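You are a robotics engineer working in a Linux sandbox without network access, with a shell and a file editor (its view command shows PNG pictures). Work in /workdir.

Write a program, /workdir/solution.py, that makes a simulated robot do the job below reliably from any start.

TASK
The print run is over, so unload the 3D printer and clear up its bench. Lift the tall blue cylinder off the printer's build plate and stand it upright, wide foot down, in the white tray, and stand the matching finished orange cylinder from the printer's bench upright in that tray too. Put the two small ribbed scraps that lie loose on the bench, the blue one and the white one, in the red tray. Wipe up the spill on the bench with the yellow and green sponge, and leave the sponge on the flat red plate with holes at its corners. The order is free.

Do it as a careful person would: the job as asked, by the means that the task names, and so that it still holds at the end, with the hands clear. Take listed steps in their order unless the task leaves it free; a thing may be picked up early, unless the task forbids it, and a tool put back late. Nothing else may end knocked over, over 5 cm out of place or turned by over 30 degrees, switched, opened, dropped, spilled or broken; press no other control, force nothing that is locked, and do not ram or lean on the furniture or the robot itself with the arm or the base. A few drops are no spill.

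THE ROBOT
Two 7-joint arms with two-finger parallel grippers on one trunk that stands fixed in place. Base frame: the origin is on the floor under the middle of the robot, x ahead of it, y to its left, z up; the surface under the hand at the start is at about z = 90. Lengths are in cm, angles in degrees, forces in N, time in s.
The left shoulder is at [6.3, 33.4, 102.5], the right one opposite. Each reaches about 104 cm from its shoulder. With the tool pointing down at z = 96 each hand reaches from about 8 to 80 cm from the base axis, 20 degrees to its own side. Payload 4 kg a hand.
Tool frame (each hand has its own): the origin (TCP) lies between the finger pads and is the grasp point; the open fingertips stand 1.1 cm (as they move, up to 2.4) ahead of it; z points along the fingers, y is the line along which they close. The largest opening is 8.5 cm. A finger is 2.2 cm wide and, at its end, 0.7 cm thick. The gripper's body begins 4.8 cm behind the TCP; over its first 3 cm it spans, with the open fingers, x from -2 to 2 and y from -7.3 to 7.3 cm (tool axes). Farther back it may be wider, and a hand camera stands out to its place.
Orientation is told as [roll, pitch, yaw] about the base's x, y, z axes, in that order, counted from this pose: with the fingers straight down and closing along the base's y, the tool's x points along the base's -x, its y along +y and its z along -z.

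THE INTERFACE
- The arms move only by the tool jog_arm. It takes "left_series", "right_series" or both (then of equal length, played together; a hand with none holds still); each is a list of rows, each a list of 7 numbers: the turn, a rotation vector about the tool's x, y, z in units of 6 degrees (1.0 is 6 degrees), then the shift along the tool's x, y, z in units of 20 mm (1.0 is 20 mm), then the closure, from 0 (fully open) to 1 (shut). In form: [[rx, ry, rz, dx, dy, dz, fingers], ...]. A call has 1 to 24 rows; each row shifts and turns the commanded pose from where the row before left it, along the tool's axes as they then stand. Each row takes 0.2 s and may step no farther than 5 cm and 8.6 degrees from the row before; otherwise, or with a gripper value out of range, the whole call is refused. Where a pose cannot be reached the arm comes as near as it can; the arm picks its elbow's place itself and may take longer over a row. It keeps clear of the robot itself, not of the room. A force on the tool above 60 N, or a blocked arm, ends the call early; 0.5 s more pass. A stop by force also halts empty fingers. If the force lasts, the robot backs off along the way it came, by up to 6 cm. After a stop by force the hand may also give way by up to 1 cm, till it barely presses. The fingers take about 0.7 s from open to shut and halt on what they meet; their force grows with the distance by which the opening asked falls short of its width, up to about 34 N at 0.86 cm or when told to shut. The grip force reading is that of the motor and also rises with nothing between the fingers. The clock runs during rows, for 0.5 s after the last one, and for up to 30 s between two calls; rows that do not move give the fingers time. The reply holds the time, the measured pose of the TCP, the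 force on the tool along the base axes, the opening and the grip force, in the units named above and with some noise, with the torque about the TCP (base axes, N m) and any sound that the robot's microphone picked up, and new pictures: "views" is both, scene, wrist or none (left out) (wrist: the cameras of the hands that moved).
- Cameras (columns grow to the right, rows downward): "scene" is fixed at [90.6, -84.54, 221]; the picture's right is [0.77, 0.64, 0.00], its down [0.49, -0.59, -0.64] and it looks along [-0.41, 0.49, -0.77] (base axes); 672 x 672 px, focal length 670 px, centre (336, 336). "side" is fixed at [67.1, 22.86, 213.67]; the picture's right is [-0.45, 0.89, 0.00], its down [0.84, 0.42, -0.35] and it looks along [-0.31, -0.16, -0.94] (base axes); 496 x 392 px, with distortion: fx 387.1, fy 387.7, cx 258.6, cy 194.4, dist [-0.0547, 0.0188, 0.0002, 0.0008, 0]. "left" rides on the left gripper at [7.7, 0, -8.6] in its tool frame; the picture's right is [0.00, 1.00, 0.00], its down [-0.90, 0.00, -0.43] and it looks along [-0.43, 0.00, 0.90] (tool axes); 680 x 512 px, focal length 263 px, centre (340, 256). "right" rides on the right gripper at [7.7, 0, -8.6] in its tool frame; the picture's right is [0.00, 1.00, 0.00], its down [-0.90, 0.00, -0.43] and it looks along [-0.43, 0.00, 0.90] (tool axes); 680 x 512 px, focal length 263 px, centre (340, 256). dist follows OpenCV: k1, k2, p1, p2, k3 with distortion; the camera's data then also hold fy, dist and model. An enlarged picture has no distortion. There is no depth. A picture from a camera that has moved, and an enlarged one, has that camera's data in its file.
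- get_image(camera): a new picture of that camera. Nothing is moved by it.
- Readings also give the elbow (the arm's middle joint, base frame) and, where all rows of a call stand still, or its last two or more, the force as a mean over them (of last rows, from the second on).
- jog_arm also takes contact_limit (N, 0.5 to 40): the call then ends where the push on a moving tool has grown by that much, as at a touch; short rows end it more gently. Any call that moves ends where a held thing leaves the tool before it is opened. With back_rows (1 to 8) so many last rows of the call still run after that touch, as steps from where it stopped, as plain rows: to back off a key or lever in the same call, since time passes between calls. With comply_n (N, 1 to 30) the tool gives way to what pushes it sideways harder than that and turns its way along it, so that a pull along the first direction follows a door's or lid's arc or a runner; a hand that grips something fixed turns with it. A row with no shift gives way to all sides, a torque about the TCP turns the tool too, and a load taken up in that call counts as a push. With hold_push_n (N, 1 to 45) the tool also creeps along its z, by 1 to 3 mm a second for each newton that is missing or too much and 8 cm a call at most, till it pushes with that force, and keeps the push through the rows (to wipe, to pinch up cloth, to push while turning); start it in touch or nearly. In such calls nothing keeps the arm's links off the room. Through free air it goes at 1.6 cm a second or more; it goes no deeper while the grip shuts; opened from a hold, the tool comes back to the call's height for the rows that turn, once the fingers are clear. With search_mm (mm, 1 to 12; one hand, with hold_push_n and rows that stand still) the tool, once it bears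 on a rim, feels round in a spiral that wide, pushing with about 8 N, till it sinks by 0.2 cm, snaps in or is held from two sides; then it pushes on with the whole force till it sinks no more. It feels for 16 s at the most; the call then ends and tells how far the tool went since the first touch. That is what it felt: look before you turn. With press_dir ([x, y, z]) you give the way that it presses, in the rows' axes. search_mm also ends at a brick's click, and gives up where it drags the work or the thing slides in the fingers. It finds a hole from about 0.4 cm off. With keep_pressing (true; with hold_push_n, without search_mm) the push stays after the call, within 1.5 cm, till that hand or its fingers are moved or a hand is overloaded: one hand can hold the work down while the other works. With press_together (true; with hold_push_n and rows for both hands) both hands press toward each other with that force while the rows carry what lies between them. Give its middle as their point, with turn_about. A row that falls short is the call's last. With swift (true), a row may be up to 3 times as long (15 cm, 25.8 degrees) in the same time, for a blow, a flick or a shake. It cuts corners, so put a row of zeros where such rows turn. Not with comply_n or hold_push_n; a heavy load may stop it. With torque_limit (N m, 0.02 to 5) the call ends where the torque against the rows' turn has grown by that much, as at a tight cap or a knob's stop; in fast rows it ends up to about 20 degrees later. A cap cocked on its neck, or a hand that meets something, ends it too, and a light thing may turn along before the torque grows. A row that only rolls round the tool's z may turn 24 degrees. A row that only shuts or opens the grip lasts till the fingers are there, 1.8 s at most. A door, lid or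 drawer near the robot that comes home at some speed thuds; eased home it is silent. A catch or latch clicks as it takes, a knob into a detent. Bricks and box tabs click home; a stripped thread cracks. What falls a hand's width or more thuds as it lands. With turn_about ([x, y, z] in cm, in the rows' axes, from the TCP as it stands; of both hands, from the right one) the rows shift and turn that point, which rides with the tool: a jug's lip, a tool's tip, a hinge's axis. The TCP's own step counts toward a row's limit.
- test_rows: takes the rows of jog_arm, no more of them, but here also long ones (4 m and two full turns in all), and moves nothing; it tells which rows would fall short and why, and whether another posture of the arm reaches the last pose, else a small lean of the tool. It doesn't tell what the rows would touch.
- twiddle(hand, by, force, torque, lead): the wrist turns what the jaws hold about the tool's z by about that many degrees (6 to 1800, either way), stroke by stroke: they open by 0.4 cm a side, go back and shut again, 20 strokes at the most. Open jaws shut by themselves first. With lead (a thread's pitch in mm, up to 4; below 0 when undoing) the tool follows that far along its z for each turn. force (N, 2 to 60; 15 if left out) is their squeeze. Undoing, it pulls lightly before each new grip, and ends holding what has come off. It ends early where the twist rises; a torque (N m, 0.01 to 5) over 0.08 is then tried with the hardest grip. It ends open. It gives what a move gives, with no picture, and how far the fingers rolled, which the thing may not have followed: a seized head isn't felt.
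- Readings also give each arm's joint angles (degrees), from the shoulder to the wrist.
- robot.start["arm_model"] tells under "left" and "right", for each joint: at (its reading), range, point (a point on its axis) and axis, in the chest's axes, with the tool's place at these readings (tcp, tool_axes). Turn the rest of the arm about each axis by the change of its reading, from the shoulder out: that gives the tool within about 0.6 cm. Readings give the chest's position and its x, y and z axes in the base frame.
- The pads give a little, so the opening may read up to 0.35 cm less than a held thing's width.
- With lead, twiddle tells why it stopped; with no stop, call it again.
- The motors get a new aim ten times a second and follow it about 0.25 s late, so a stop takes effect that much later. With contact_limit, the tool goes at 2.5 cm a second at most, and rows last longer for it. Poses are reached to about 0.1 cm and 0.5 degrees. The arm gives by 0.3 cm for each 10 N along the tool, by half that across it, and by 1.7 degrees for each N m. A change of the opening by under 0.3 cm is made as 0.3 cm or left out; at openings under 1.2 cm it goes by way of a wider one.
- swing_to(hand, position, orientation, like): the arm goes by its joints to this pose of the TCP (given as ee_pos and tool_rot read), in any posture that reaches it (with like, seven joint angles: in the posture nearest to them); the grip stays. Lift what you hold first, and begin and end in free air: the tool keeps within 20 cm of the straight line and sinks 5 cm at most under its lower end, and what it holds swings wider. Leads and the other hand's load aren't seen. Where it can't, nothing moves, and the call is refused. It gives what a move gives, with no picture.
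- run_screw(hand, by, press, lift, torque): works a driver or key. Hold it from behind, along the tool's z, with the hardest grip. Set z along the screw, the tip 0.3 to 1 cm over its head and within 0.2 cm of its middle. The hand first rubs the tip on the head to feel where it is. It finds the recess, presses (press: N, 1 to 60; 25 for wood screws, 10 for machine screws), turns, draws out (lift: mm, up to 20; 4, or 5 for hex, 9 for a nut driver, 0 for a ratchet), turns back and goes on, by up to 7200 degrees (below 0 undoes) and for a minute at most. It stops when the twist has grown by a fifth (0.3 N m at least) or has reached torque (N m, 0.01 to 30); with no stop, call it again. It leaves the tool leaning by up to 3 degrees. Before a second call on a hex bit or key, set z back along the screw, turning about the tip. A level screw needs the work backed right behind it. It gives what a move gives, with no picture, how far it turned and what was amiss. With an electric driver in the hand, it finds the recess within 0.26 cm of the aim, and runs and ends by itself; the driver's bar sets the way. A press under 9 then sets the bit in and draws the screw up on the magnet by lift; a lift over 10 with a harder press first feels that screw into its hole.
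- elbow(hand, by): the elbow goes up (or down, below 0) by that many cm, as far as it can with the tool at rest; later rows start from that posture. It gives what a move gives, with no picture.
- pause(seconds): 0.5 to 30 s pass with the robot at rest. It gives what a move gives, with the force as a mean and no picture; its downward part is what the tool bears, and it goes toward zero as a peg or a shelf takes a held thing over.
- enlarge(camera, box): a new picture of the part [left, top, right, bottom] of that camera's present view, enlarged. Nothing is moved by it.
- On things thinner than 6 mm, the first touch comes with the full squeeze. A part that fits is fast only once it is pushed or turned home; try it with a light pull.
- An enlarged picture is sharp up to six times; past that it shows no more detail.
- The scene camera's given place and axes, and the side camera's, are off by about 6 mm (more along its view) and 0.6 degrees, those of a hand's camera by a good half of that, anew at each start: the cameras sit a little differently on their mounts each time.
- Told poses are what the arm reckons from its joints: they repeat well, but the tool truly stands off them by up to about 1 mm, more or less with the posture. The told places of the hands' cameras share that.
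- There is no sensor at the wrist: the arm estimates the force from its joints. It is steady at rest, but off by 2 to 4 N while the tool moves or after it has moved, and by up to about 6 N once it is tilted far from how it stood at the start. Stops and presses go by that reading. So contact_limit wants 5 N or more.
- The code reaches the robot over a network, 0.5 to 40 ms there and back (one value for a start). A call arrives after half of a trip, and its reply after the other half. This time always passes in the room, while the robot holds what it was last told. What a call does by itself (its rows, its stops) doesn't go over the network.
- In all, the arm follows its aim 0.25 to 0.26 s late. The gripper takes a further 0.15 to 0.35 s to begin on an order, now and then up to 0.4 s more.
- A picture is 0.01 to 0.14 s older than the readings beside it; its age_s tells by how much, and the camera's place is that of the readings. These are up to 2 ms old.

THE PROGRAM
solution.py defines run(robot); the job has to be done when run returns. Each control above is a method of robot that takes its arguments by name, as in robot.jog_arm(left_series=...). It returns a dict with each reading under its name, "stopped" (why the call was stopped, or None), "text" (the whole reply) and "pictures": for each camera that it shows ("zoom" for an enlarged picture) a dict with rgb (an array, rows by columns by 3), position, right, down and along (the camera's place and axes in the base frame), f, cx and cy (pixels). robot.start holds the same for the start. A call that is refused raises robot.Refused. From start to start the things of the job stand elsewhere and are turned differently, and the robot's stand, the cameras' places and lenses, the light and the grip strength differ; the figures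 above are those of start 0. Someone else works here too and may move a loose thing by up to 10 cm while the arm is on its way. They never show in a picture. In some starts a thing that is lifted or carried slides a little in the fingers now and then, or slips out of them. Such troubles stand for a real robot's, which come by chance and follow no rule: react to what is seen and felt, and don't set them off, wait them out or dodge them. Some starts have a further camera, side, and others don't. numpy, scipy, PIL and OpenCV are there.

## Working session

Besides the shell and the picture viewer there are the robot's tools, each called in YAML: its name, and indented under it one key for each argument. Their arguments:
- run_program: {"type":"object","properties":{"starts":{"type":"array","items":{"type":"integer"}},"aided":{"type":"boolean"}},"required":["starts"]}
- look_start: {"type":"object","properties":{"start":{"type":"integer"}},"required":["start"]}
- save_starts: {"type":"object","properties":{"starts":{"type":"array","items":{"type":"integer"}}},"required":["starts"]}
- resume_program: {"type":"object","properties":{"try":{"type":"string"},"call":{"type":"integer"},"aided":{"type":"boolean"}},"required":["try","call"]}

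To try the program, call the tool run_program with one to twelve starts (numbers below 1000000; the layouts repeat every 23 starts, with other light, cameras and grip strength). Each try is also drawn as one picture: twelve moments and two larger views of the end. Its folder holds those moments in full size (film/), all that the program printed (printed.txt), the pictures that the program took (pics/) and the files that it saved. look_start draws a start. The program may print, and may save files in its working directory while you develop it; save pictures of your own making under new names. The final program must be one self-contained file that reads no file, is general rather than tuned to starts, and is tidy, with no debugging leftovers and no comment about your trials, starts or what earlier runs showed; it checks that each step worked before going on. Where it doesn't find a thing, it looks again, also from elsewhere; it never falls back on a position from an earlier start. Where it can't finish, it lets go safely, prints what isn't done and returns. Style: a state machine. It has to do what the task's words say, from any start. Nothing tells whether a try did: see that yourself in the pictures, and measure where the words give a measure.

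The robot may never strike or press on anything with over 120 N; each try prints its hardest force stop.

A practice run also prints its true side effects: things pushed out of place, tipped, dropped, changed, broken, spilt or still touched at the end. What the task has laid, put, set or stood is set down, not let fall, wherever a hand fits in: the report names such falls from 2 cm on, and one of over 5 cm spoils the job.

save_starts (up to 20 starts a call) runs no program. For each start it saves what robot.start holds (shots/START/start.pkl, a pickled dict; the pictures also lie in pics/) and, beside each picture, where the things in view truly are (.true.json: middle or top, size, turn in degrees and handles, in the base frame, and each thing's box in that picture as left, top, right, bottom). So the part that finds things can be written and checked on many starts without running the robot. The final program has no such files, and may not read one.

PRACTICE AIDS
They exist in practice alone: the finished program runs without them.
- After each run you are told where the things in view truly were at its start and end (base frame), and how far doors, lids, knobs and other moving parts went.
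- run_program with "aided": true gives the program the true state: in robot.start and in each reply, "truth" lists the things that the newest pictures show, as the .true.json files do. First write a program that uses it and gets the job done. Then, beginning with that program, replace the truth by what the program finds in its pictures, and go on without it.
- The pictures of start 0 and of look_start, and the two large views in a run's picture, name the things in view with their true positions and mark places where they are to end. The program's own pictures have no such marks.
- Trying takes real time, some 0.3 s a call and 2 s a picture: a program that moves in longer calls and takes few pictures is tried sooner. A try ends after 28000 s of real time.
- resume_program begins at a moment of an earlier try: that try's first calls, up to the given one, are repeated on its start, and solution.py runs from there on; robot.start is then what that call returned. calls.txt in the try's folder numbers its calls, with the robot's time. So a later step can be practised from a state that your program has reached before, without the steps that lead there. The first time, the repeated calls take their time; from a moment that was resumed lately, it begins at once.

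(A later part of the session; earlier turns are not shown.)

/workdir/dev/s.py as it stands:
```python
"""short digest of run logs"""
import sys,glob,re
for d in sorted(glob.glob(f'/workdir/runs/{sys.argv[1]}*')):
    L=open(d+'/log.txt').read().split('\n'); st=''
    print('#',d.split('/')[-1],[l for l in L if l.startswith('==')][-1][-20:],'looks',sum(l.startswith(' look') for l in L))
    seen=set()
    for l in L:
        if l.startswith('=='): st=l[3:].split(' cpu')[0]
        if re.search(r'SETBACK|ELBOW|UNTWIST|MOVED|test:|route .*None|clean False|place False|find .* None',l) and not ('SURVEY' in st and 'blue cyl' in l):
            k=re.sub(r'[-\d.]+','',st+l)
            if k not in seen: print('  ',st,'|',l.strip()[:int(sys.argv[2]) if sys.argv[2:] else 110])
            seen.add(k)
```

run_program:
  starts: [17,9,10,12,13,14,15,16]

```text
start 17: the program ran to its end; ended at 535 s after 284 calls; force stops 0; side effects: none; picture: runs/014_start17/film.png
truly, at the start (base frame, cm): blue cylinder middle [83.3, 17.7, 106.1], turned -92.0 degrees; finished parts tray top [30.3, -4.7, 90.3], turned 138.0 degrees; printed cylinder middle [22.6, -38.6, 96.8], turned -96.0 degrees; support scrap middle [61.3, 7.1, 90.5], turned 140.0 degrees; scrap tray middle [43.7, 22.8, 91.7], turned 7.0 degrees; support scrap middle [29.0, -21.8, 90.5], turned 34.0 degrees; sponge middle [26.4, 45.9, 91.6]; printed base plate middle [42.7, 37.9, 90.9], turned 26.0 degrees; printer print button middle [61.9, -7.1, 105.2], slid to -0.0 (shut 0.0, open 0.2); printer heat button middle [61.9, -10.3, 105.2], slid to -0.0 (shut 0.0, open 0.2); printer home button middle [61.9, -7.1, 102.4], slid to -0.0 (shut 0.0, open 0.2); printer purge button middle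 [61.9, -13.5, 105.2], slid to -0.0 (shut 0.0, open 0.2); printer bed out button middle [61.9, -10.3, 102.4], slid to -0.0 (shut 0.0, open 0.2); printer stop button middle [61.9, -13.5, 102.4], slid to -0.0 (shut 0.0, open 0.2); printer unload button middle [61.9, -7.1, 99.7], slid to -0.0 (shut 0.0, open 0.2); printer load button middle [61.9, -10.3, 99.7], slid to -0.0 (shut 0.0, open 0.2)
truly, at the end (base frame, cm): blue cylinder middle [25.9, -0.9, 97.2], turned -77.0 degrees; finished parts tray top [30.3, -4.7, 90.3], turned 138.0 degrees; printed cylinder middle [34.3, -8.2, 97.2], turned -37.0 degrees; support scrap middle [61.6, 7.1, 90.5], turned 148.0 degrees; scrap tray middle [43.7, 22.8, 91.7], turned 7.0 degrees; support scrap middle [42.6, 21.5, 90.9], turned 59.0 degrees; sponge middle [42.8, 37.9, 93.4]; printed base plate middle [42.7, 37.9, 90.9], turned 26.0 degrees
truly, parts that move: printer print button slides from 0 (shut) to 2 (open) mm: -0 at the start, -0 to -0 on the way, -0 at the end; printer heat button slides from 0 (shut) to 2 (open) mm: -0 at the start, -0 to -0 on the way, -0 at the end; printer home button slides from 0 (shut) to 2 (open) mm: -0 at the start, -0 to -0 on the way, -0 at the end; printer purge button slides from 0 (shut) to 2 (open) mm: -0 at the start, -0 to -0 on the way, -0 at the end; printer bed out button slides from 0 (shut) to 2 (open) mm: -0 at the start, -0 to -0 on the way, -0 at the end; printer stop button slides from 0 (shut) to 2 (open) mm: -0 at the start, -0 to -0 on the way, -0 at the end; printer unload button slides from 0 (shut) to 2 (open) mm: -0 at the start, -0 to -0 on the way, -0 at the end; printer load button slides from 0 (shut) to 2 (open) mm: -0 at the start, -0 to -0 on the way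, -0 at the end
grip (blue scrap): the fingers closed to 0.0 cm
recover (blue scrap): stopped in row 3 (left hand): the held thing lef
grip (blue scrap): the fingers closed to 0.0 cm
recover (blue scrap): stopped in row 3 (left hand): the held thing lef
reach (blue scrap): there is no clear way to grasp it
reach (blue scrap): there is no clear way to grasp it
reach (blue scrap): there is no clear way to grasp it
reach (blue scrap): there is no clear way to grasp it
reach (blue scrap): there is no clear way to grasp it
Not done: the blue scrap is not in the red tray.

start 9: the program ran to its end; ended at 319 s after 219 calls; force stops 0; side effects: none; picture: runs/014_start9/film.png
truly, at the start (base frame, cm): blue cylinder middle [83.3, 2.7, 106.1], turned -92.0 degrees; finished parts tray top [32.3, -14.1, 90.3], turned -90.0 degrees; printed cylinder middle [30.2, -47.8, 96.8], turned 16.0 degrees; support scrap middle [46.1, -28.2, 90.5], turned -47.0 degrees; scrap tray middle [45.0, 7.0, 91.7], turned -90.0 degrees; support scrap middle [41.9, -48.4, 90.5], turned 21.0 degrees; sponge middle [26.3, 39.1, 91.6]; printed base plate middle [39.8, 25.3, 90.9], turned -169.0 degrees; finished parts tray middle [32.3, -14.1, 91.5], turned -90.0 degrees; cable chain middle [65.5, 8.7, 122.9], slid to 0.0 (shut 0.0, open 5.2); support scrap middle [41.6, 2.9, 90.9], turned 20.0 degrees; printer print button middle [61.9, -22.1, 105.2], slid to -0.0 (shut 0.0, open 0.2); printer heat button middle [61.9, -25.3, 105.2], slid to -0.0 (shut 0.0, open 0.2); support scrap middle [48.9, 7.5, 90.9], turned -26.0 degrees; printer home button middle [61.9, -22.1, 102.4], slid to -0.0 (shut 0.0, open 0.2); printer purge button middle [61.9, -28.5, 105.2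], slid to -0.0 (shut 0.0, open 0.2)
truly, at the end (base frame, cm): blue cylinder middle [33.7, -19.5, 97.2], turned -152.0 degrees; finished parts tray top [32.3, -14.1, 90.3], turned -90.0 degrees; printed cylinder middle [32.4, -8.8, 97.2], turned 79.0 degrees; support scrap middle [43.9, 10.6, 90.9], turned -80.0 degrees; scrap tray middle [45.0, 7.0, 91.7], turned -90.0 degrees; support scrap middle [45.0, 6.9, 90.9], turned -176.0 degrees; sponge middle [40.1, 25.4, 93.4]; printed base plate middle [39.8, 25.3, 90.9], turned -169.0 degrees
truly, parts that move: cable chain slides from 0 (shut) to 52 (open) mm: 0 at the start, 0 to 0 on the way, 0 at the end; printer print button slides from 0 (shut) to 2 (open) mm: -0 at the start, -0 to -0 on the way, -0 at the end; printer heat button slides from 0 (shut) to 2 (open) mm: -0 at the start, -0 to -0 on the way, -0 at the end; printer home button slides from 0 (shut) to 2 (open) mm: -0 at the start, -0 to -0 on the way, -0 at the end; printer purge button slides from 0 (shut) to 2 (open) mm: -0 at the start, -0 to -0 on the way, -0 at the end; printer gantry slides from 0 (shut) to 162 (open) mm: 0 at the start, 0 to 0 on the way, 0 at the end; print head slides from 0 (shut) to 100 (open) mm: 0 at the start, 0 to 0 on the way, 0 at the end; printer bed out button slides from 0 (shut) to 2 (open) mm: -0 at the start, -0 to -0 on the way, -0 at the end
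carry (white scrap): stopped in row 10 (right hand): the held thing le
The job is done.

start 10: the program ran to its end; ended at 622 s after 461 calls; force stops 0; side effects: none; picture: runs/014_start10/film.png
truly, at the start (base frame, cm): blue cylinder middle [78.3, 2.7, 106.1], turned -92.0 degrees; finished parts tray top [36.9, -21.3, 90.3], turned 1.0 degrees; printed cylinder middle [20.0, -48.1, 96.8], turned -173.0 degrees; support scrap middle [29.4, -8.1, 90.5], turned -106.0 degrees; scrap tray middle [39.9, 9.9, 91.7], turned -12.0 degrees; support scrap middle [25.2, -62.0, 90.5], turned 167.0 degrees; sponge middle [22.8, 36.6, 91.6]; printed base plate middle [37.5, 24.0, 90.9], turned -6.0 degrees; cable chain middle [60.5, 8.7, 122.9], slid to 0.0 (shut 0.0, open 5.2); support scrap middle [40.2, 13.8, 90.9], turned 52.0 degrees; support scrap middle [43.2, 5.8, 90.9], turned 98.0 degrees; printer gantry middle [67.3, 1.4, 121.9], slid to 0.0 (shut 0.0, open 16.2); printer print button middle [56.9, -22.1, 105.2], slid to -0.0 (shut 0.0, open 0.2); printer heat button middle [56.9, -25.3, 105.2], slid to -0.0 (shut 0.0, open 0.2); printer purge button middle [56.9, -28.5, 105.2], slid to -0.0 (shut 0.0, open 0.2); foam glue dabber middle [51.5, 27.5, 92.5]
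truly, at the end (base frame, cm): blue cylinder middle [41.8, -20.8, 97.2], turned -92.0 degrees; finished parts tray top [36.9, -21.3, 90.3], turned 1.0 degrees; printed cylinder middle [31.3, -21.1, 97.2], turned -103.0 degrees; support scrap middle [37.5, 10.9, 90.9], turned 0.0 degrees; scrap tray middle [39.9, 9.9, 91.7], turned -12.0 degrees; support scrap middle [40.1, 10.1, 90.9], turned -93.0 degrees; sponge middle [22.9, 18.9, 91.6]; printed base plate middle [37.5, 24.0, 90.9], turned -6.0 degrees; sanding block middle [50.5, 59.0, 91.5], turned -32.0 degrees; memory stick middle [50.0, -39.2, 93.0], turned -90.0 degrees
truly, parts that move: cable chain slides from 0 (shut) to 52 (open) mm: 0 at the start, 0 to 0 on the way, 0 at the end; printer gantry slides from 0 (shut) to 162 (open) mm: 0 at the start, 0 to 0 on the way, 0 at the end; printer print button slides from 0 (shut) to 2 (open) mm: -0 at the start, -0 to -0 on the way, -0 at the end; printer heat button slides from 0 (shut) to 2 (open) mm: -0 at the start, -0 to -0 on the way, -0 at the end; printer purge button slides from 0 (shut) to 2 (open) mm: -0 at the start, -0 to -0 on the way, -0 at the end; printer home button slides from 0 (shut) to 2 (open) mm: -0 at the start, -0 to -0 on the way, -0 at the end; print head slides from 0 (shut) to 100 (open) mm: 0 at the start, 0 to 0 on the way, 0 at the end; laptop lid turns from 0 (shut) to 135 (open) degrees: 123 at the start, 123 to 123 on the way, 123 at the end
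grip (white scrap): the fingers closed to 0.0 cm
Not done: the sponge is not on the red plate; the spill is not wiped up.

start 12: the program ran to its end; ended at 482 s after 334 calls; force stops 0; side effects: support scrap was let fall 5 cm into its place; picture: runs/014_start12/film.png
truly, at the start (base frame, cm): blue cylinder middle [83.3, 7.7, 106.1], turned -92.0 degrees; finished parts tray top [39.2, -13.6, 90.3], turned -87.0 degrees; printed cylinder middle [34.5, -37.9, 96.8], turned -64.0 degrees; support scrap middle [54.8, -3.1, 90.5], turned 132.0 degrees; scrap tray middle [45.4, 16.3, 91.7], turned -174.0 degrees; support scrap middle [27.4, -53.6, 90.5], turned 122.0 degrees; sponge middle [28.9, 37.4, 91.6]; printed base plate middle [42.4, 35.8, 90.9], turned 79.0 degrees; finished parts tray middle [39.2, -13.6, 91.5], turned -87.0 degrees; cable chain middle [65.5, 13.7, 122.9], slid to 0.0 (shut 0.0, open 5.2); support scrap middle [40.9, 19.2, 90.9], turned -64.0 degrees; support scrap middle [46.3, 12.5, 90.9], turned -110.0 degrees; printer print button middle [61.9, -17.1, 105.2], slid to -0.0 (shut 0.0, open 0.2); printer heat button middle [61.9, -20.3, 105.2], slid to -0.0 (shut 0.0, open 0.2); printer purge button middle [61.9, -23.5, 105.2], slid to -0.0 (shut 0.0, open 0.2); printer home button middle [61.9, -17.1, 102.4], slid to -0.0 (shut 0.0, open 0.2)
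truly, at the end (base frame, cm): blue cylinder middle [31.9, 24.7, 96.8], turned -32.0 degrees; finished parts tray top [39.2, -13.6, 90.3], turned -87.0 degrees; printed cylinder middle [39.6, -19.1, 97.2], turned -33.0 degrees; support scrap middle [41.5, 14.6, 90.9], turned 110.0 degrees; scrap tray middle [45.4, 16.3, 91.7], turned -174.0 degrees; support scrap middle [45.5, 17.6, 90.9], turned 10.0 degrees; sponge middle [42.5, 35.6, 93.4]; printed base plate middle [42.4, 35.8, 90.9], turned 79.0 degrees
truly, parts that move: cable chain slides from 0 (shut) to 52 (open) mm: 0 at the start, 0 to 0 on the way, 0 at the end; printer print button slides from 0 (shut) to 2 (open) mm: -0 at the start, -0 to -0 on the way, -0 at the end; printer heat button slides from 0 (shut) to 2 (open) mm: -0 at the start, -0 to -0 on the way, -0 at the end; printer purge button slides from 0 (shut) to 2 (open) mm: -0 at the start, -0 to -0 on the way, -0 at the end; printer home button slides from 0 (shut) to 2 (open) mm: -0 at the start, -0 to -0 on the way, -0 at the end; printer gantry slides from 0 (shut) to 162 (open) mm: 0 at the start, 0 to 0 on the way, 0 at the end; print head slides from 0 (shut) to 100 (open) mm: 0 at the start, 0 to 0 on the way, 0 at the end; printer bed out button slides from 0 (shut) to 2 (open) mm: -0 at the start, -0 to -0 on the way, -0 at the end
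carry (white scrap): stopped in row 15 (right hand): the held thing le
grip (blue scrap): it is no longer there
grip (blue scrap): it is no longer there
grip (blue scrap): it is no longer there
set_down (blue cylinder): the arm fell short
set_down (blue cylinder): the arm fell short
set_down (blue cylinder): the arm fell short
set_down (blue cylinder): the arm fell short
set_down (blue cylinder): the arm fell short
set_down (blue cylinder): the arm fell short
set_down (blue cylinder): the arm fell short
set_down (blue cylinder): the arm fell short
set_down (blue cylinder): the arm fell short
Not done: the blue cylinder is not in the white tray.

start 13: the program ran to its end; ended at 379 s after 245 calls; force stops 0; side effects: none; picture: runs/014_start13/film.png
truly, at the start (base frame, cm): blue cylinder middle [83.3, 7.7, 106.1], turned -92.0 degrees; finished parts tray top [44.8, -16.2, 90.3], turned -12.0 degrees; printed cylinder middle [31.2, -46.1, 96.8], turned -176.0 degrees; support scrap middle [44.0, -1.2, 90.5], turned 123.0 degrees; scrap tray middle [46.1, 12.7, 91.7], turned -171.0 degrees; support scrap middle [43.5, -41.2, 90.5], turned -60.0 degrees; sponge middle [29.7, 44.0, 91.6]; printed base plate middle [44.0, 31.0, 90.9], turned -90.0 degrees; support scrap middle [41.5, 15.4, 90.9], turned -61.0 degrees; finished parts tray middle [44.8, -16.2, 91.5], turned -12.0 degrees; printer print button middle [61.9, -17.1, 105.2], slid to -0.0 (shut 0.0, open 0.2); cable chain middle [65.5, 13.7, 122.9], slid to 0.0 (shut 0.0, open 5.2); printer heat button middle [61.9, -20.3, 105.2], slid to -0.0 (shut 0.0, open 0.2); support scrap middle [47.2, 9.0, 90.9], turned -107.0 degrees; printer purge button middle [61.9, -23.5,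 105.2], slid to -0.0 (shut 0.0, open 0.2); printer home button middle [61.9, -17.1, 102.4], slid to -0.0 (shut 0.0, open 0.2)
truly, at the end (base frame, cm): blue cylinder middle [38.9, -14.8, 97.2], turned -92.0 degrees; finished parts tray top [44.8, -16.2, 90.3], turned -12.0 degrees; printed cylinder middle [50.0, -17.4, 97.2], turned -126.0 degrees; support scrap middle [49.6, 14.5, 90.9], turned 110.0 degrees; scrap tray middle [46.1, 12.7, 91.7], turned -171.0 degrees; support scrap middle [46.3, 12.9, 90.9], turned 10.0 degrees; sponge middle [44.0, 30.9, 93.4]; printed base plate middle [44.0, 31.0, 90.9], turned -90.0 degrees
truly, parts that move: printer print button slides from 0 (shut) to 2 (open) mm: -0 at the start, -0 to -0 on the way, -0 at the end; cable chain slides from 0 (shut) to 52 (open) mm: 0 at the start, 0 to 0 on the way, 0 at the end; printer heat button slides from 0 (shut) to 2 (open) mm: -0 at the start, -0 to -0 on the way, -0 at the end; printer purge button slides from 0 (shut) to 2 (open) mm: -0 at the start, -0 to -0 on the way, -0 at the end; printer home button slides from 0 (shut) to 2 (open) mm: -0 at the start, -0 to -0 on the way, -0 at the end; printer bed out button slides from 0 (shut) to 2 (open) mm: -0 at the start, -0 to -0 on the way, -0 at the end; printer gantry slides from 0 (shut) to 162 (open) mm: 0 at the start, 0 to 0 on the way, 0 at the end; print head slides from 0 (shut) to 100 (open) mm: 0 at the start, 0 to 0 on the way, 0 at the end
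reach (blue cylinder): the arm fell short
The job is done.

start 14: the program ran to its end; ended at 347 s after 239 calls; force stops 0; side effects: none; picture: runs/014_start14/film.png
truly, at the start (base frame, cm): blue cylinder middle [78.3, 12.7, 106.1], turned -92.0 degrees; finished parts tray top [24.1, -7.2, 90.3], turned -67.0 degrees; printed cylinder middle [17.7, -47.9, 96.8], turned -172.0 degrees; support scrap middle [51.3, -6.0, 90.5], turned 101.0 degrees; scrap tray middle [39.2, 18.9, 91.7], turned 87.0 degrees; support scrap middle [27.1, -41.3, 90.5], turned -33.0 degrees; sponge middle [27.5, 49.0, 91.6]; printed base plate middle [35.9, 34.3, 90.9], turned 11.0 degrees; printer print button middle [56.9, -12.1, 105.2], slid to -0.0 (shut 0.0, open 0.2); printer heat button middle [56.9, -15.3, 105.2], slid to -0.0 (shut 0.0, open 0.2); printer purge button middle [56.9, -18.5, 105.2], slid to -0.0 (shut 0.0, open 0.2); printer home button middle [56.9, -12.1, 102.4], slid to -0.0 (shut 0.0, open 0.2); printer bed out button middle [56.9, -15.3, 102.4], slid to -0.0 (shut 0.0, open 0.2); printer stop button middle [56.9, -18.5, 102.4], slid to -0.0 (shut 0.0, open 0.2); printer unload button middle [56.9, -12.1, 99.7], slid to -0.0 (shut 0.0, open 0.2); cable chain middle [60.5, 18.7, 122.9], slid to 0.0 (shut 0.0, open 5.2)
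truly, at the end (base frame, cm): blue cylinder middle [27.8, -11.9, 97.2], turned -148.0 degrees; finished parts tray top [24.1, -7.2, 90.3], turned -67.0 degrees; printed cylinder middle [22.3, -2.2, 97.2], turned -62.0 degrees; support scrap middle [38.1, 22.9, 90.9], turned 149.0 degrees; scrap tray middle [39.2, 18.9, 91.7], turned 87.0 degrees; support scrap middle [40.2, 17.8, 90.9], turned 20.0 degrees; sponge middle [35.8, 34.3, 93.4]; printed base plate middle [35.9, 34.3, 90.9], turned 11.0 degrees; open glue pot middle [47.0, 43.5, 90.9], turned -90.0 degrees; sanding block middle [50.5, 69.0, 91.5], turned -32.0 degrees
truly, parts that move: printer print button slides from 0 (shut) to 2 (open) mm: -0 at the start, -0 to -0 on the way, -0 at the end; printer heat button slides from 0 (shut) to 2 (open) mm: -0 at the start, -0 to -0 on the way, -0 at the end; printer purge button slides from 0 (shut) to 2 (open) mm: -0 at the start, -0 to -0 on the way, -0 at the end; printer home button slides from 0 (shut) to 2 (open) mm: -0 at the start, -0 to -0 on the way, -0 at the end; printer bed out button slides from 0 (shut) to 2 (open) mm: -0 at the start, -0 to -0 on the way, -0 at the end; printer stop button slides from 0 (shut) to 2 (open) mm: -0 at the start, -0 to -0 on the way, -0 at the end; printer unload button slides from 0 (shut) to 2 (open) mm: -0 at the start, -0 to -0 on the way, -0 at the end; cable chain slides from 0 (shut) to 52 (open) mm: 0 at the start, 0 to 0 on the way, 0 at the end
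carry (white scrap): stopped in row 4 (right hand): the held thing lef
The job is done.

start 15: the program ran to its end; ended at 362 s after 234 calls; force stops 0; side effects: none; picture: runs/014_start15/film.png
truly, at the start (base frame, cm): blue cylinder middle [88.3, 12.7, 106.1], turned -92.0 degrees; finished parts tray top [39.5, -11.8, 90.3], turned 155.0 degrees; printed cylinder middle [38.6, -48.5, 96.8], turned -79.0 degrees; support scrap middle [65.6, -4.1, 90.5], turned -101.0 degrees; scrap tray middle [48.0, 27.0, 91.7], turned 94.0 degrees; support scrap middle [53.5, -37.9, 90.5], turned 53.0 degrees; sponge middle [31.3, 46.9, 91.6]; printed base plate middle [51.0, 55.7, 90.9], turned 22.0 degrees; open glue pot middle [57.0, 43.5, 90.9], turned -90.0 degrees; support scrap middle [51.1, 31.3, 90.9], turned -156.0 degrees; memory stick middle [60.0, -29.2, 93.0], turned -90.0 degrees; support scrap middle [44.2, 26.2, 90.9], turned 158.0 degrees; foam glue dabber middle [61.5, 37.5, 92.5]; memory stick middle [60.0, -25.8, 93.0], turned -90.0 degrees; stick rack middle [60.0, -27.5, 90.7], turned -90.0 degrees; sanding block middle [60.5, 69.0, 91.5], turned -32.0 degrees
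truly, at the end (base frame, cm): blue cylinder middle [34.6, -9.2, 97.2], turned -135.0 degrees; finished parts tray top [39.5, -11.8, 90.3], turned 155.0 degrees; printed cylinder middle [44.5, -14.0, 97.2], turned -30.0 degrees; support scrap middle [49.5, 23.3, 90.9], turned 1.0 degrees; scrap tray middle [48.0, 27.0, 91.7], turned 94.0 degrees; support scrap middle [49.2, 27.2, 90.9], turned 98.0 degrees; sponge middle [51.0, 55.5, 93.4]; printed base plate middle [51.0, 55.7, 90.9], turned 22.0 degrees
truly, parts that move: printer purge button slides from 0 (shut) to 2 (open) mm: -0 at the start, -0 to -0 on the way, -0 at the end; printer heat button slides from 0 (shut) to 2 (open) mm: -0 at the start, -0 to -0 on the way, -0 at the end; printer print button slides from 0 (shut) to 2 (open) mm: -0 at the start, -0 to -0 on the way, -0 at the end; laptop lid turns from 0 (shut) to 135 (open) degrees: 123 at the start, 123 to 123 on the way, 123 at the end; cable chain slides from 0 (shut) to 52 (open) mm: 0 at the start, 0 to 0 on the way, 0 at the end; printer gantry slides from 0 (shut) to 162 (open) mm: 0 at the start, 0 to 0 on the way, 0 at the end; printer bed out button slides from 0 (shut) to 2 (open) mm: -0 at the start, -0 to -0 on the way, -0 at the end; printer home button slides from 0 (shut) to 2 (open) mm: -0 at the start, -0 to -0 on the way, -0 at the end
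set_down (blue scrap): stopped in row 6 (left hand): the held thing le
The job is done.

start 16: the program ran to its end; ended at 288 s after 206 calls; force stops 0; side effects: none; picture: runs/014_start16/film.png
truly, at the start (base frame, cm): blue cylinder middle [88.3, 7.7, 106.1], turned -92.0 degrees; finished parts tray top [31.7, -16.9, 90.3], turned -90.0 degrees; printed cylinder middle [50.6, -32.4, 96.8], turned 166.0 degrees; support scrap middle [48.8, 0.6, 90.5], turned 93.0 degrees; scrap tray middle [50.1, 15.6, 91.7], turned -61.0 degrees; support scrap middle [52.6, -45.8, 90.5], turned 41.0 degrees; sponge middle [31.7, 31.1, 91.6]; printed base plate middle [45.5, 32.5, 90.9], turned -19.0 degrees; finished parts tray middle [31.7, -16.9, 91.5], turned -90.0 degrees; support scrap middle [49.2, 10.4, 90.9], turned 49.0 degrees; support scrap middle [53.2, 17.9, 90.9], turned 3.0 degrees; printer print button middle [66.9, -17.1, 105.2], slid to -0.0 (shut 0.0, open 0.2); cable chain middle [70.5, 13.7, 122.9], slid to 0.0 (shut 0.0, open 5.2); printer heat button middle [66.9, -20.3, 105.2], slid to -0.0 (shut 0.0, open 0.2); printer purge button middle [66.9, -23.5, 105.2], slid to -0.0 (shut 0.0, open 0.2); printer home button middle [66.9, -17.1, 102.4], slid to -0.0 (shut 0.0, open 0.2)
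truly, at the end (base frame, cm): blue cylinder middle [31.5, -22.2, 97.2], turned -162.0 degrees; finished parts tray top [31.7, -16.9, 90.3], turned -90.0 degrees; printed cylinder middle [31.9, -11.3, 97.2], turned -151.0 degrees; support scrap middle [52.2, 14.1, 90.9], turned 80.0 degrees; scrap tray middle [50.1, 15.6, 91.7], turned -61.0 degrees; support scrap middle [47.0, 15.4, 90.9], turned 89.0 degrees; sponge middle [45.5, 32.5, 93.4]; printed base plate middle [45.5, 32.5, 90.9], turned -19.0 degrees
truly, parts that move: printer print button slides from 0 (shut) to 2 (open) mm: -0 at the start, -0 to -0 on the way, -0 at the end; cable chain slides from 0 (shut) to 52 (open) mm: 0 at the start, 0 to 0 on the way, 0 at the end; printer heat button slides from 0 (shut) to 2 (open) mm: -0 at the start, -0 to -0 on the way, -0 at the end; printer purge button slides from 0 (shut) to 2 (open) mm: -0 at the start, -0 to -0 on the way, -0 at the end; printer home button slides from 0 (shut) to 2 (open) mm: -0 at the start, -0 to -0 on the way, -0 at the end; printer gantry slides from 0 (shut) to 162 (open) mm: 0 at the start, 0 to 0 on the way, 0 at the end; print head slides from 0 (shut) to 100 (open) mm: 0 at the start, 0 to 0 on the way, 0 at the end; printer bed out button slides from 0 (shut) to 2 (open) mm: -0 at the start, -0 to -0 on the way, -0 at the end
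The job is done.
```

```bash
cd /workdir && python3 dev/s.py 014 150; echo; grep -n -A32 "== FIND blue scrap" runs/014_start17/log.txt | cut -c1-170 | head -62
```

```text
# 014_start10 onge call 457 cpu 43 looks 92
   SURVEY None call 0 | UNTWIST right [-8, -1, 48, 72, 1, 109, 141] [ 23.13 -58.02 123.96]
   GRIP white scrap call 34 | !! SETBACK the fingers closed to 0.0 cm
   REACH blue cylinder call 207 | ELBOW left [ -6.6   18.41 139.89] [-53, -26, -89, 131, 106, 23, 11] -> [  2.1   26.39 143.89] [-70, -10, -121, 131, 103, 45, 18]
   CHECK blue cylinder call 239 | ELBOW left [ -6.7  50.3 138.7] [-122, 31, -138, 90, 24, 103, 53] -> [ -7.5  35.4 142.3] [-163, 19, -147, 90, 8, 96, 80]
   CHECK blue cylinder call 239 | UNTWIST left [-52, 1, 4, 70, 0, 109, 95] [ 23.    58.   123.96]
   FIND sponge call 280 | UNTWIST right [-4, -1, 52, 72, 1, 109, 119] [ 22.84 -57.95 123.98]
   REACH sponge call 289 | ELBOW left [ -7.88  18.   139.29] [-50, -28, -55, 119, -23, 79, 27] -> [ -3.51  32.3  143.51] [-8, -13, -37, 120, -8, 70, -1]
   INSPECT sponge call 446 | clean False [array([-0.  ,  0.01,  0.06,  0.07])]
   FINISH sponge call 457 | UNTWIST right [-8, -1, 47, 72, 1, 109, 34] [ 23.03 -57.97 123.91]
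# 014_start12 crap call 332 cpu 82 looks 63
   CARRY white scrap call 41 | !! SETBACK stopped in row 15 (right hand): the held thing left the tool; the commanded pose is now the measured one
   GRIP blue scrap call 86 | find blue scrap None | [[]]
   GRIP blue scrap call 86 | !! SETBACK it is no longer there
   FIND sponge call 109 | UNTWIST left [-7, 0, 50, 71, 0, 110, -65] [ 22.87  58.06 124.08]
   SET_DOWN blue cylinder call 193 | !! SETBACK the arm fell short
   FIND orange cylinder call 257 | UNTWIST left [-7, -1, 49, 71, 1, 109, 47] [ 22.95  57.87 123.97]
# 014_start13 nder call 243 cpu 32 looks 43
   REACH blue cylinder call 135 | UNTWIST right [-8, -1, 47, 71, 1, 109, 115] [ 22.93 -57.88 124.04]
   REACH blue cylinder call 135 | ELBOW left [ -7.99  18.89 139.6 ] [-48, -27, -60, 132, 52, -2, 84] -> [ -7.99  18.82 139.5 ] [-48, -28, -60, 132, 52, -2, 84]
   REACH blue cylinder call 135 | ELBOW left [  0.39   8.2  136.01] [-80, -36, -106, 130, -34, -31, 165] -> [  1.39   9.71 137.31] [-82, -33, -110, 130, -38, -34, 171]
   REACH blue cylinder call 135 | !! SETBACK the arm fell short
   FIND blue cylinder call 149 | ELBOW left [  1.6    7.4  135.58] [-83, -37, -111, 129, -39, -35, 170] -> [  2.09   8.08 136.22] [-84, -36, -113, 129, -40, -36, 172]
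# 014_start14 nder call 236 cpu 29 looks 44
   CARRY white scrap call 41 | !! SETBACK stopped in row 4 (right hand): the held thing left the tool; the commanded pose is now the measured one
   FIND orange cylinder call 191 | ELBOW right [-12.61 -46.81 137.6 ] [35, -34, 29, 92, 17, 117, 5] -> [ -9.61 -29.2  141.4 ] [-16, -23, 17, 92, 7, 110, 41]
   FINISH orange cylinder call 236 | UNTWIST left [-7, 0, 50, 71, 0, 110, 125] [ 23.14  58.07 123.88]
# 014_start15 nder call 232 cpu 38 looks 45
   FIND white scrap call 25 | UNTWIST right [-2, 0, 54, 71, 0, 110, 146] [ 23.08 -58.1  123.95]
   CHECK white scrap call 53 | UNTWIST right [-12, -1, 44, 71, 1, 109, 55] [ 22.97 -57.9  124.09]
   SET_DOWN blue scrap call 81 | !! SETBACK stopped in row 6 (left hand): the held thing left the tool; the commanded pose is now the measured one
# 014_start16 nder call 204 cpu 26 looks 41
   INSPECT orange cylinder call 189 | UNTWIST right [-13, -1, 43, 71, 1, 109, 51] [ 23.04 -57.92 124.2 ]
# 014_start17 rap call 282 cpu 159 looks 58
   SURVEY None call 0 | UNTWIST left [-36, 0, 20, 71, 0, 109, 142] [ 23.02  57.88 123.96]
   GRIP blue scrap call 67 | !! SETBACK the fingers closed to 0.0 cm
   RECOVER blue scrap call 71 | !! SETBACK stopped in row 3 (left hand): the held thing left the tool; the commanded pose is now the measured one
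   CARRY blue cylinder call 153 | test: left hand would fall short: row 12 (row 12: the arm would meet the other arm; short by 1.6 cm and 2.0 degrees; no clear posture reaches the last
   CARRY blue cylinder call 153 | test: left hand would fall short: row 17, 18 (row 17: the arm would meet the other arm; short by 1.9 cm and 1.0 degrees; no clear posture reaches the 
   CARRY blue cylinder call 153 | route left [ 33. -10. 106. 120.  73.  46.] None 0.2s
   CHECK blue cylinder call 170 | ELBOW left [  0.5   55.58 137.6 ] [-100, 34, -141, 90, 24, 89, 80] -> [ -7.09  35.4  142.4 ] [-162, 19, -156, 90, -10, 86, 120]
   CHECK blue cylinder call 170 | UNTWIST left [-36, 0, 20, 71, 0, 109, 133] [ 23.15  57.88 124.01]
   REACH blue scrap call 246 | !! SETBACK there is no clear way to grasp it
# 014_start9 nder call 217 cpu 32 looks 44
   CARRY white scrap call 37 | !! SETBACK stopped in row 10 (right hand): the held thing left the tool; the commanded pose is now the measured one

52:== FIND blue scrap call 57 cpu 5
53- look 060_left [46, 25, 116, 52, 0, 0] w 8.5 j [2, 14, -14, 69, 3, 97, 126]
54-  find red tray [43.58 22.73 90.  ] yaw 7 | [(0.95)]
55-  litter [([47.9, 19.8], [0.9, 1.1]), ([42.6, 26.5], [1.5, 1.2]), ([42.4, 21.4], [1.6, 1.2])]
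56- look 063_left [53, 7, 109, 159, 17, 10] w 8.5 j [37, 25, -3, 69, 20, 79, 18]
57-  find blue scrap [61.26  7.01 90.  ] yaw 148 area 4.6 | [[((2.8), ([61.,  7.]), 4.6)]]
58-== REACH blue scrap call 63 cpu 6
59-  fingers 3.98 3.99
60-  grasp left [60.08  6.62 93.   35.53 20.    9.  ] open 3.98 room 0.35 25.2s
61-== GRIP blue scrap call 67 cpu 31
62- look 068_left [58, 6, 100, 38, 20, 9] w 3.99 j [25, 34, -23, 76, 36, 67, 124]
63-  find blue scrap [61.02  7.13 90.  ] yaw 37 area 5.7 | [[((2.7), ([61.,  7.]), 5.7)]]
64-  feel left 0.05 [60.09  6.65 92.96]
65-  fingers 0 0.0
66-!! SETBACK the fingers closed to 0.0 cm
67-PRINT grip (blue scrap): the fingers closed to 0.0 cm
68-== RECOVER blue scrap call 71 cpu 31
69-  stop row 3 (left hand): the held thing left the tool; the commanded p [59.04  6.17 95.66] w 0.0
70-!! SETBACK stopped in row 3 (left hand): the held thing left the tool; the commanded pose is now the measured one
71-PRINT recover (blue scrap): stopped in row 3 (left hand): the held thing left the tool; the commanded pose is now the measured one
72-== RECOVER blue scrap call 73 cpu 31
73-== CHOOSE blue scrap call 73 cpu 31
74:== FIND blue scrap call 73 cpu 31
75- look 076_left [46, 25, 117, 52, 0, 0] w 0.0 j [-1, 14, -17, 68, 4, 98, 125]
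76-  find red tray [43.55 22.72 90.  ] yaw 6 | [(0.94)]
77-  litter [([47.9, 20.0], [1.0, 1.1]), ([42.7, 26.6], [1.4, 1.2]), ([42.4, 21.4], [1.6, 1.2])]
78- look 079_left [53, 7, 109, 41, 35, 0] w 0.0 j [22, 15, -25, 94, 39, 52, 117]
79-  find blue scrap [61.36  7.05 90.  ] yaw 158 area 5.8 | [[((2.5), ([61.,  7.]), 5.8)]]
80-== REACH blue scrap call 79 cpu 32
81-  fingers 3.72 3.67
82-  grasp left [60.17  6.74 93.   35.37 20.    9.  ] open 3.72 room 0.26 22.1s
83-== GRIP blue scrap call 82 cpu 54
84- look 083_left [58, 6, 99, 38, 20, 9] w 3.67 j [24, 34, -24, 76, 36, 68, 124]
85-  find blue scrap [61.31  7.04 90.  ] yaw 155 area 5.7 | [[((2.7), ([61.,  7.]), 5.7)]]
86-  feel left 0.13 [60.14  6.62 93.02]
87-  fingers 0 0.0
88-!! SETBACK the fingers closed to 0.0 cm
89-PRINT grip (blue scrap): the fingers closed to 0.0 cm
90-== RECOVER blue scrap call 86 cpu 54
91-  stop row 3 (left hand): the held thing left the tool; the commanded p [59.13  6.25 95.63] w 0.0
92-!! SETBACK stopped in row 3 (left hand): the held thing left the tool; the commanded pose is now the measured one
93-PRINT recover (blue scrap): stopped in row 3 (left hand): the held thing left the tool; the commanded pose is now the measured one
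94-== RECOVER blue scrap call 88 cpu 54
95-== CHOOSE blue scrap call 88 cpu 54
96-== FIND sponge call 88 cpu 54
97- look 091_left [32, 24, 112, 40, 0, 0] w 0.0 j [1, -5, -16, 98, -2, 88, 143]
98-  find spill [28.79 23.05 90.  ] yaw 0 area 45.9 | []
99- look 094_left [44, 41, 114, 49, 0, 0] w 0.0 j [-13, 10, -1, 78, 0, 92, 132]
100-  find red plate [42.65 37.83 90.  ] yaw 27 | [(0.98)]
101- look 097_left [27, 49, 113, 43, 0, 0] w 0.0 j [-26, -7, 10, 97, 2, 90, 136]
102-  find sponge [26.33 45.85 90.  ] yaw 2 | [(0.95)]
103-== REACH sponge call 97 cpu 55
104-  fingers 8.5 8.5
105-  grasp left [ 26.33  45.85  93.   150.39   0.     0.  ] open 8.5 room 3.0 0.4s
106-== GRIP sponge call 100 cpu 55
--
234:== FIND blue scrap call 238 cpu 66
235- look 243_left [46, 25, 117, 52, 0, 0] w 6.05 j [1, 14, -14, 69, 3, 98, 126]
236-  find red tray [43.56 22.72 90.  ] yaw 7 | [(0.95)]
237-  litter [([48.0, 20.1], [0.9, 1.1]), ([42.7, 26.5], [1.5, 1.0]), ([42.4, 21.4], [1.6, 1.2])]
238- look 246_left [54, 10, 109, 134, 20, 4] w 6.05 j [29, 20, -7, 78, 18, 69, 40]
239-  find blue scrap [61.57  7.03 90.  ] yaw 154 area 4.8 | [[((2.9), ([62.,  7.]), 4.8)]]
```

```bash
cd /workdir && grep -A48 -m1 "== REACH sponge" runs/014_start10/log.txt | cut -c1-170
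```

```text
== REACH sponge call 108 cpu 19
  fingers 8.5 8.52
  grasp left [ 23.02  36.59  93.   151.07   0.     0.  ] open 8.5 room 3.0 0.4s
== GRIP sponge call 110 cpu 20
 look 111_left [23, 37, 102, 151, 0, 0] w 8.52 j [-15, -17, -2, 125, -1, 72, 32]
  find sponge [22.9  36.74 90.  ] yaw 162 | [(0.92)]
  feel left 0.02 [22.92 36.73 93.  ]
  fingers 4.9 5.08
 look 118_left [23, 37, 102, 151, 0, 0] w 5.04 j [-16, -17, -2, 126, -1, 72, 33]
  in hand (array([0., 0., 0.]), array([0., 0., 0.])) [0.82 0.89]
== WIPE sponge call 118 cpu 20
  stop row 11 (left hand): the force on the tool changed by as much as  [25.82 14.13 93.04] w 5.12
  feel left 0.6 [25.82 14.13 93.04]
  stroke [25.8  14.22 93.15] [22.31  1.18 93.15]
  stop row 12 (left hand): the force on the tool changed by as much as  [25.8  14.19 93.02] w 5.12
  feel left 0.57 [25.8  14.19 93.02]
  stroke [25.8  14.22 93.15] [22.31  1.18 93.15]
 look 135_left [18, 13, 112, 201, 0, 0] w 5.04 j [10, -13, -36, 100, -7, 90, -6]
  in hand (array([0., 0., 0.]), array([0., 0., 0.])) [0.89 0.95]
  clean True [array([0.  , 0.  , 0.01, 0.01])]
== CARRY sponge call 135 cpu 21
  place ([23.1, 19.0, 93.2, 196.4, -0.2, -0.4], 3.0, 11.1) 0.2s
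 look 138_left [23, 19, 98, 196, 0, -1] w 5.04 j [4, -8, -30, 126, -5, 62, -6]
  in hand (array([0., 0., 0.]), array([0., 0., 0.])) [0.8  0.86]
== SET_DOWN sponge call 138 cpu 21
  feel left 0.08 [23.03 18.92 94.32]
  stop row 16 (left hand): the force on the tool changed by as much as  [23.15 18.86 92.94] w 5.12
  feel left 1.3 [23.15 18.86 92.94]
  fingers 7.6 7.6
== CHECK sponge call 142 cpu 21
 look 145_left [20, 20, 113, 205, 0, 0] w 7.6 j [4, -20, -23, 104, -7, 94, -6]
  find sponge [23.29 19.13 90.  ] yaw 156 | [(0.94)]
== CHOOSE sponge call 145 cpu 21
== FIND sponge call 145 cpu 21
 look 148_left [34, 24, 114, 199, 0, 0] w 7.6 j [-3, -2, -20, 91, -1, 91, -17]
  find red plate [37.59 24.26 90.  ] yaw -7 | [(0.98)]
 look 151_left [20, 20, 113, 204, 0, 0] w 7.6 j [4, -19, -22, 104, -7, 94, -6]
  find sponge [23.33 19.12 90.  ] yaw 156 | [(0.93)]
== REACH sponge call 151 cpu 22
  fingers 8.5 8.48
  grasp left [ 23.33  19.12  93.   195.89   0.     0.  ] open 8.5 room 3.0 1.1s
== GRIP sponge call 154 cpu 23
 look 155_left [23, 19, 102, 196, 0, 0] w 8.48 j [5, -10, -27, 119, -5, 70, -6]
  find sponge [23.34 19.03 90.  ] yaw 156 | [(0.93)]
  feel left 0.02 [23.35 19.03 92.99]
  fingers 4.9 5.12
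 look 162_left [23, 19, 102, 196, 0, 0] w 5.08 j [6, -10, -27, 120, -5, 70, -6]
  in hand (array([0., 0., 0.]), array([0., 0., 0.])) [0.86 0.9 ]
== CARRY sponge call 162 cpu 23
```

```bash
cd /workdir && grep -m1 "clutter" runs/014_start10/log.txt; sed -n '/== CARRY white scrap/,/== FIND sponge/p' runs/014_start12/log.txt | cut -c1-170 | head -64; grep -B12 -A12 -m1 "fell short" runs/014_start12/log.txt | cut -c1-170
```

```text
  clutter [([51.0, 27.0], [0.9, 0.7]), ([50.0, -38.0], [2.2, 1.5]), ([51.0, 60.0], [3.9, 5.5])]
== CARRY white scrap call 41 cpu 5
  stop row 15 (right hand): the held thing left the tool; the commanded [41.68 16.23 99.83] w 0.0
!! SETBACK stopped in row 15 (right hand): the held thing left the tool; the commanded pose is now the measured one
PRINT carry (white scrap): stopped in row 15 (right hand): the held thing left the tool; the commanded pose is now the measured one
== RECOVER white scrap call 44 cpu 5
== CHOOSE white scrap call 45 cpu 5
== FIND white scrap call 45 cpu 5
 look 051_left [48, 17, 117, 41, 0, 0] w 8.51 j [21, 20, 2, 60, 0, 100, 140]
  find red tray [45.41 16.32 90.  ] yaw 6 | [(0.95)]
  litter [([46.7, 20.9], [1.6, 0.9]), ([46.2, 12.4], [1.2, 1.3]), ([40.9, 19.3], [0.8, 1.0])]
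 look 054_left [45, 18, 110, 42, 0, 0] w 8.51 j [21, 15, 0, 78, 0, 87, 139]
  find white scrap [46.54 21.21 90.38] yaw 7 area 4.5 | [[((3.1), ([47., 21.]), 4.5)]]
  litter [([46.3, 12.5], [1.4, 1.4]), ([40.7, 19.7], [1.1, 1.5])]
 look 057_left [49, 24, 110, 53, 0, 0] w 8.51 j [18, 18, 8, 74, -3, 88, 130]
  find white scrap [46.58 21.22 90.38] yaw 6 area 4.6 | [[((3.2), ([47., 21.]), 4.6)]]
  litter [([40.9, 19.4], [1.1, 1.2]), ([46.4, 12.6], [1.6, 1.4])]
== REACH white scrap call 57 cpu 6
  fingers 4.85 4.83
  grasp left [ 46.7   20.53  92.96 117.72   0.     0.  ] open 4.85 room 0.24 18.9s
== GRIP white scrap call 60 cpu 25
 look 061_left [47, 21, 100, 118, 0, 0] w 4.83 j [28, 19, 16, 93, -5, 69, 68]
  find white scrap [46.6  21.09 90.38] yaw 10 area 4.9 | [[((3.6), ([47., 21.]), 4.9)]]
  feel left 0.08 [46.74 20.6  92.96]
  fingers 0 1.79
== CARRY white scrap call 67 cpu 25
  place ([45.4, 16.8, 93.3, 123.0, 0.0, 0.0], 1.23, 0.2) 0.1s
 look 070_left [45, 17, 100, 123, 0, 0] w 1.79 j [33, 19, 15, 93, -5, 69, 63]
  find red tray [45.47 16.12 90.  ] yaw 6 | [(0.95)]
== SET_DOWN white scrap call 70 cpu 25
  feel left 0.09 [45.42 16.85 94.44]
  feel left 0.14 [45.49 16.84 93.44]
  fingers 2.99 3.0
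== CHECK white scrap call 74 cpu 25
 look 077_left [45, 21, 110, 117, 0, 0] w 3.0 j [29, 12, 16, 82, -4, 86, 67]
  find white scrap [45.53 17.56 90.38] yaw 10 area 5.0 | [[((3.0), ([48., 26.]), 4.3), ((3.2), ([46., 18.]), 5.0)]]
  litter [([41.1, 19.4], [0.9, 1.4]), ([46.2, 12.4], [1.6, 1.2])]
== CHOOSE white scrap call 77 cpu 26
== FIND blue scrap call 77 cpu 26
 look 080_left [45, 19, 117, 120, 0, 0] w 3.0 j [30, 14, 15, 69, -4, 98, 64]
  find red tray [45.44 16.23 90.  ] yaw 6 | [(0.94)]
  litter [([41.2, 19.2], [0.7, 1.2]), ([45.5, 17.5], [1.6, 1.2]), ([46.4, 12.3], [1.5, 1.1])]
 look 083_left [51, 5, 108, 149, 8, -13] w 3.0 j [39, 20, 16, 77, -15, 72, 39]
  find blue scrap [54.81 -3.17 90.  ] yaw 120 area 3.9 | [[((3.0), ([55., -3.]), 3.9)]]
== REACH blue scrap call 83 cpu 26
  fingers 4.46 4.48
  grasp left [ 54.81  -3.17  92.58 247.04   0.     0.  ] open 4.46 room 0.92 10.1s
== GRIP blue scrap call 86 cpu 36
 look 087_left [55, -3, 100, 247, 0, 0] w 4.48 j [49, 46, 32, 50, -22, 88, -55]
  find blue scrap None | [[]]
!! SETBACK it is no longer there
PRINT grip (blue scrap): it is no longer there
== RECOVER blue scrap call 87 cpu 36
== CHOOSE blue scrap call 88 cpu 36
== FIND blue scrap call 88 cpu 36
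 look 091_left [43, 14, 117, 248, 0, 0] w 4.48 j [56, 16, 42, 69, -11, 99, -56]
  find red tray [45.63 16.35 90.  ] yaw 6 | [(0.94)]
  litter [([41.2, 19.0], [0.9, 1.0]), ([46.6, 12.5], [1.4, 1.3]), ([45.8, 17.6], [1.6, 1.2])]
 look 094_left [47, -6, 108, 252, 14, 5] w 4.48 j [70, 34, 38, 60, -7, 84, -58]
  find blue scrap [54.91 -3.12 90.  ] yaw 120 area 4.0 | [[((3.0), ([55., -3.]), 4.0)]]
== REACH blue scrap call 94 cpu 37
  fingers 4.54 4.48
  grasp left [ 54.91  -3.12  92.58 246.95   0.     0.  ] open 4.54 room 0.92 10.0s
== GRIP blue scrap call 96 cpu 47
 look 097_left [55, -3, 100, 247, 0, 0] w 4.48 j [48, 46, 31, 50, -22, 89, -55]
== GRIP blue cylinder call 180 cpu 64
 look 181_left [57, 8, 110, 52, 86, -1] w 6.99 j [59, 26, 10, 129, 125, 67, 18]
  find blue cylinder [84.4  7.9 99.3] yaw 0 | [(0.95)]
 look 183_left [77, 8, 110, 33, 86, 0] w 6.99 j [41, 39, 14, 99, 138, 46, 20]
  find blue cylinder [83.65  7.83 99.3 ] yaw 0 | [(0.93)]
  feel left 0.07 [ 83.38   7.77 109.81]
  fingers 0 3.04
== CARRY blue cylinder call 189 cpu 64
  place ([37.8, -19.0, 100.9, 99.0, 84.8, 14.8], 2.13, 1.6) 0.4s
 look 193_left [38, -19, 106, 99, 85, 15] w 3.04 j [89, 52, 1, 78, 81, 93, 49]
  in hand (array([0., 0., 0.]), array([0., 0., 0.])) [0.95 0.98]
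== SET_DOWN blue cylinder call 193 cpu 64
!! SETBACK the arm fell short
PRINT set_down (blue cylinder): the arm fell short
== RECOVER blue cylinder call 194 cpu 64
== CARRY blue cylinder call 196 cpu 64
  place ([37.8, -19.0, 100.9, 99.0, 84.8, 14.8], 2.13, 1.2) 0.3s
 look 199_left [38, -19, 106, 99, 85, 15] w 3.04 j [89, 52, 1, 78, 81, 93, 49]
  in hand (array([0., 0., 0.]), array([0., 0., 0.])) [0.95 0.98]
== SET_DOWN blue cylinder call 199 cpu 65
!! SETBACK the arm fell short
PRINT set_down (blue cylinder): the arm fell short
== RECOVER blue cylinder call 200 cpu 65
== CARRY blue cylinder call 202 cpu 65
  place ([37.8, -19.0, 100.9, 99.0, 84.8, 14.8], 2.13, 1.2) 0.3s
```

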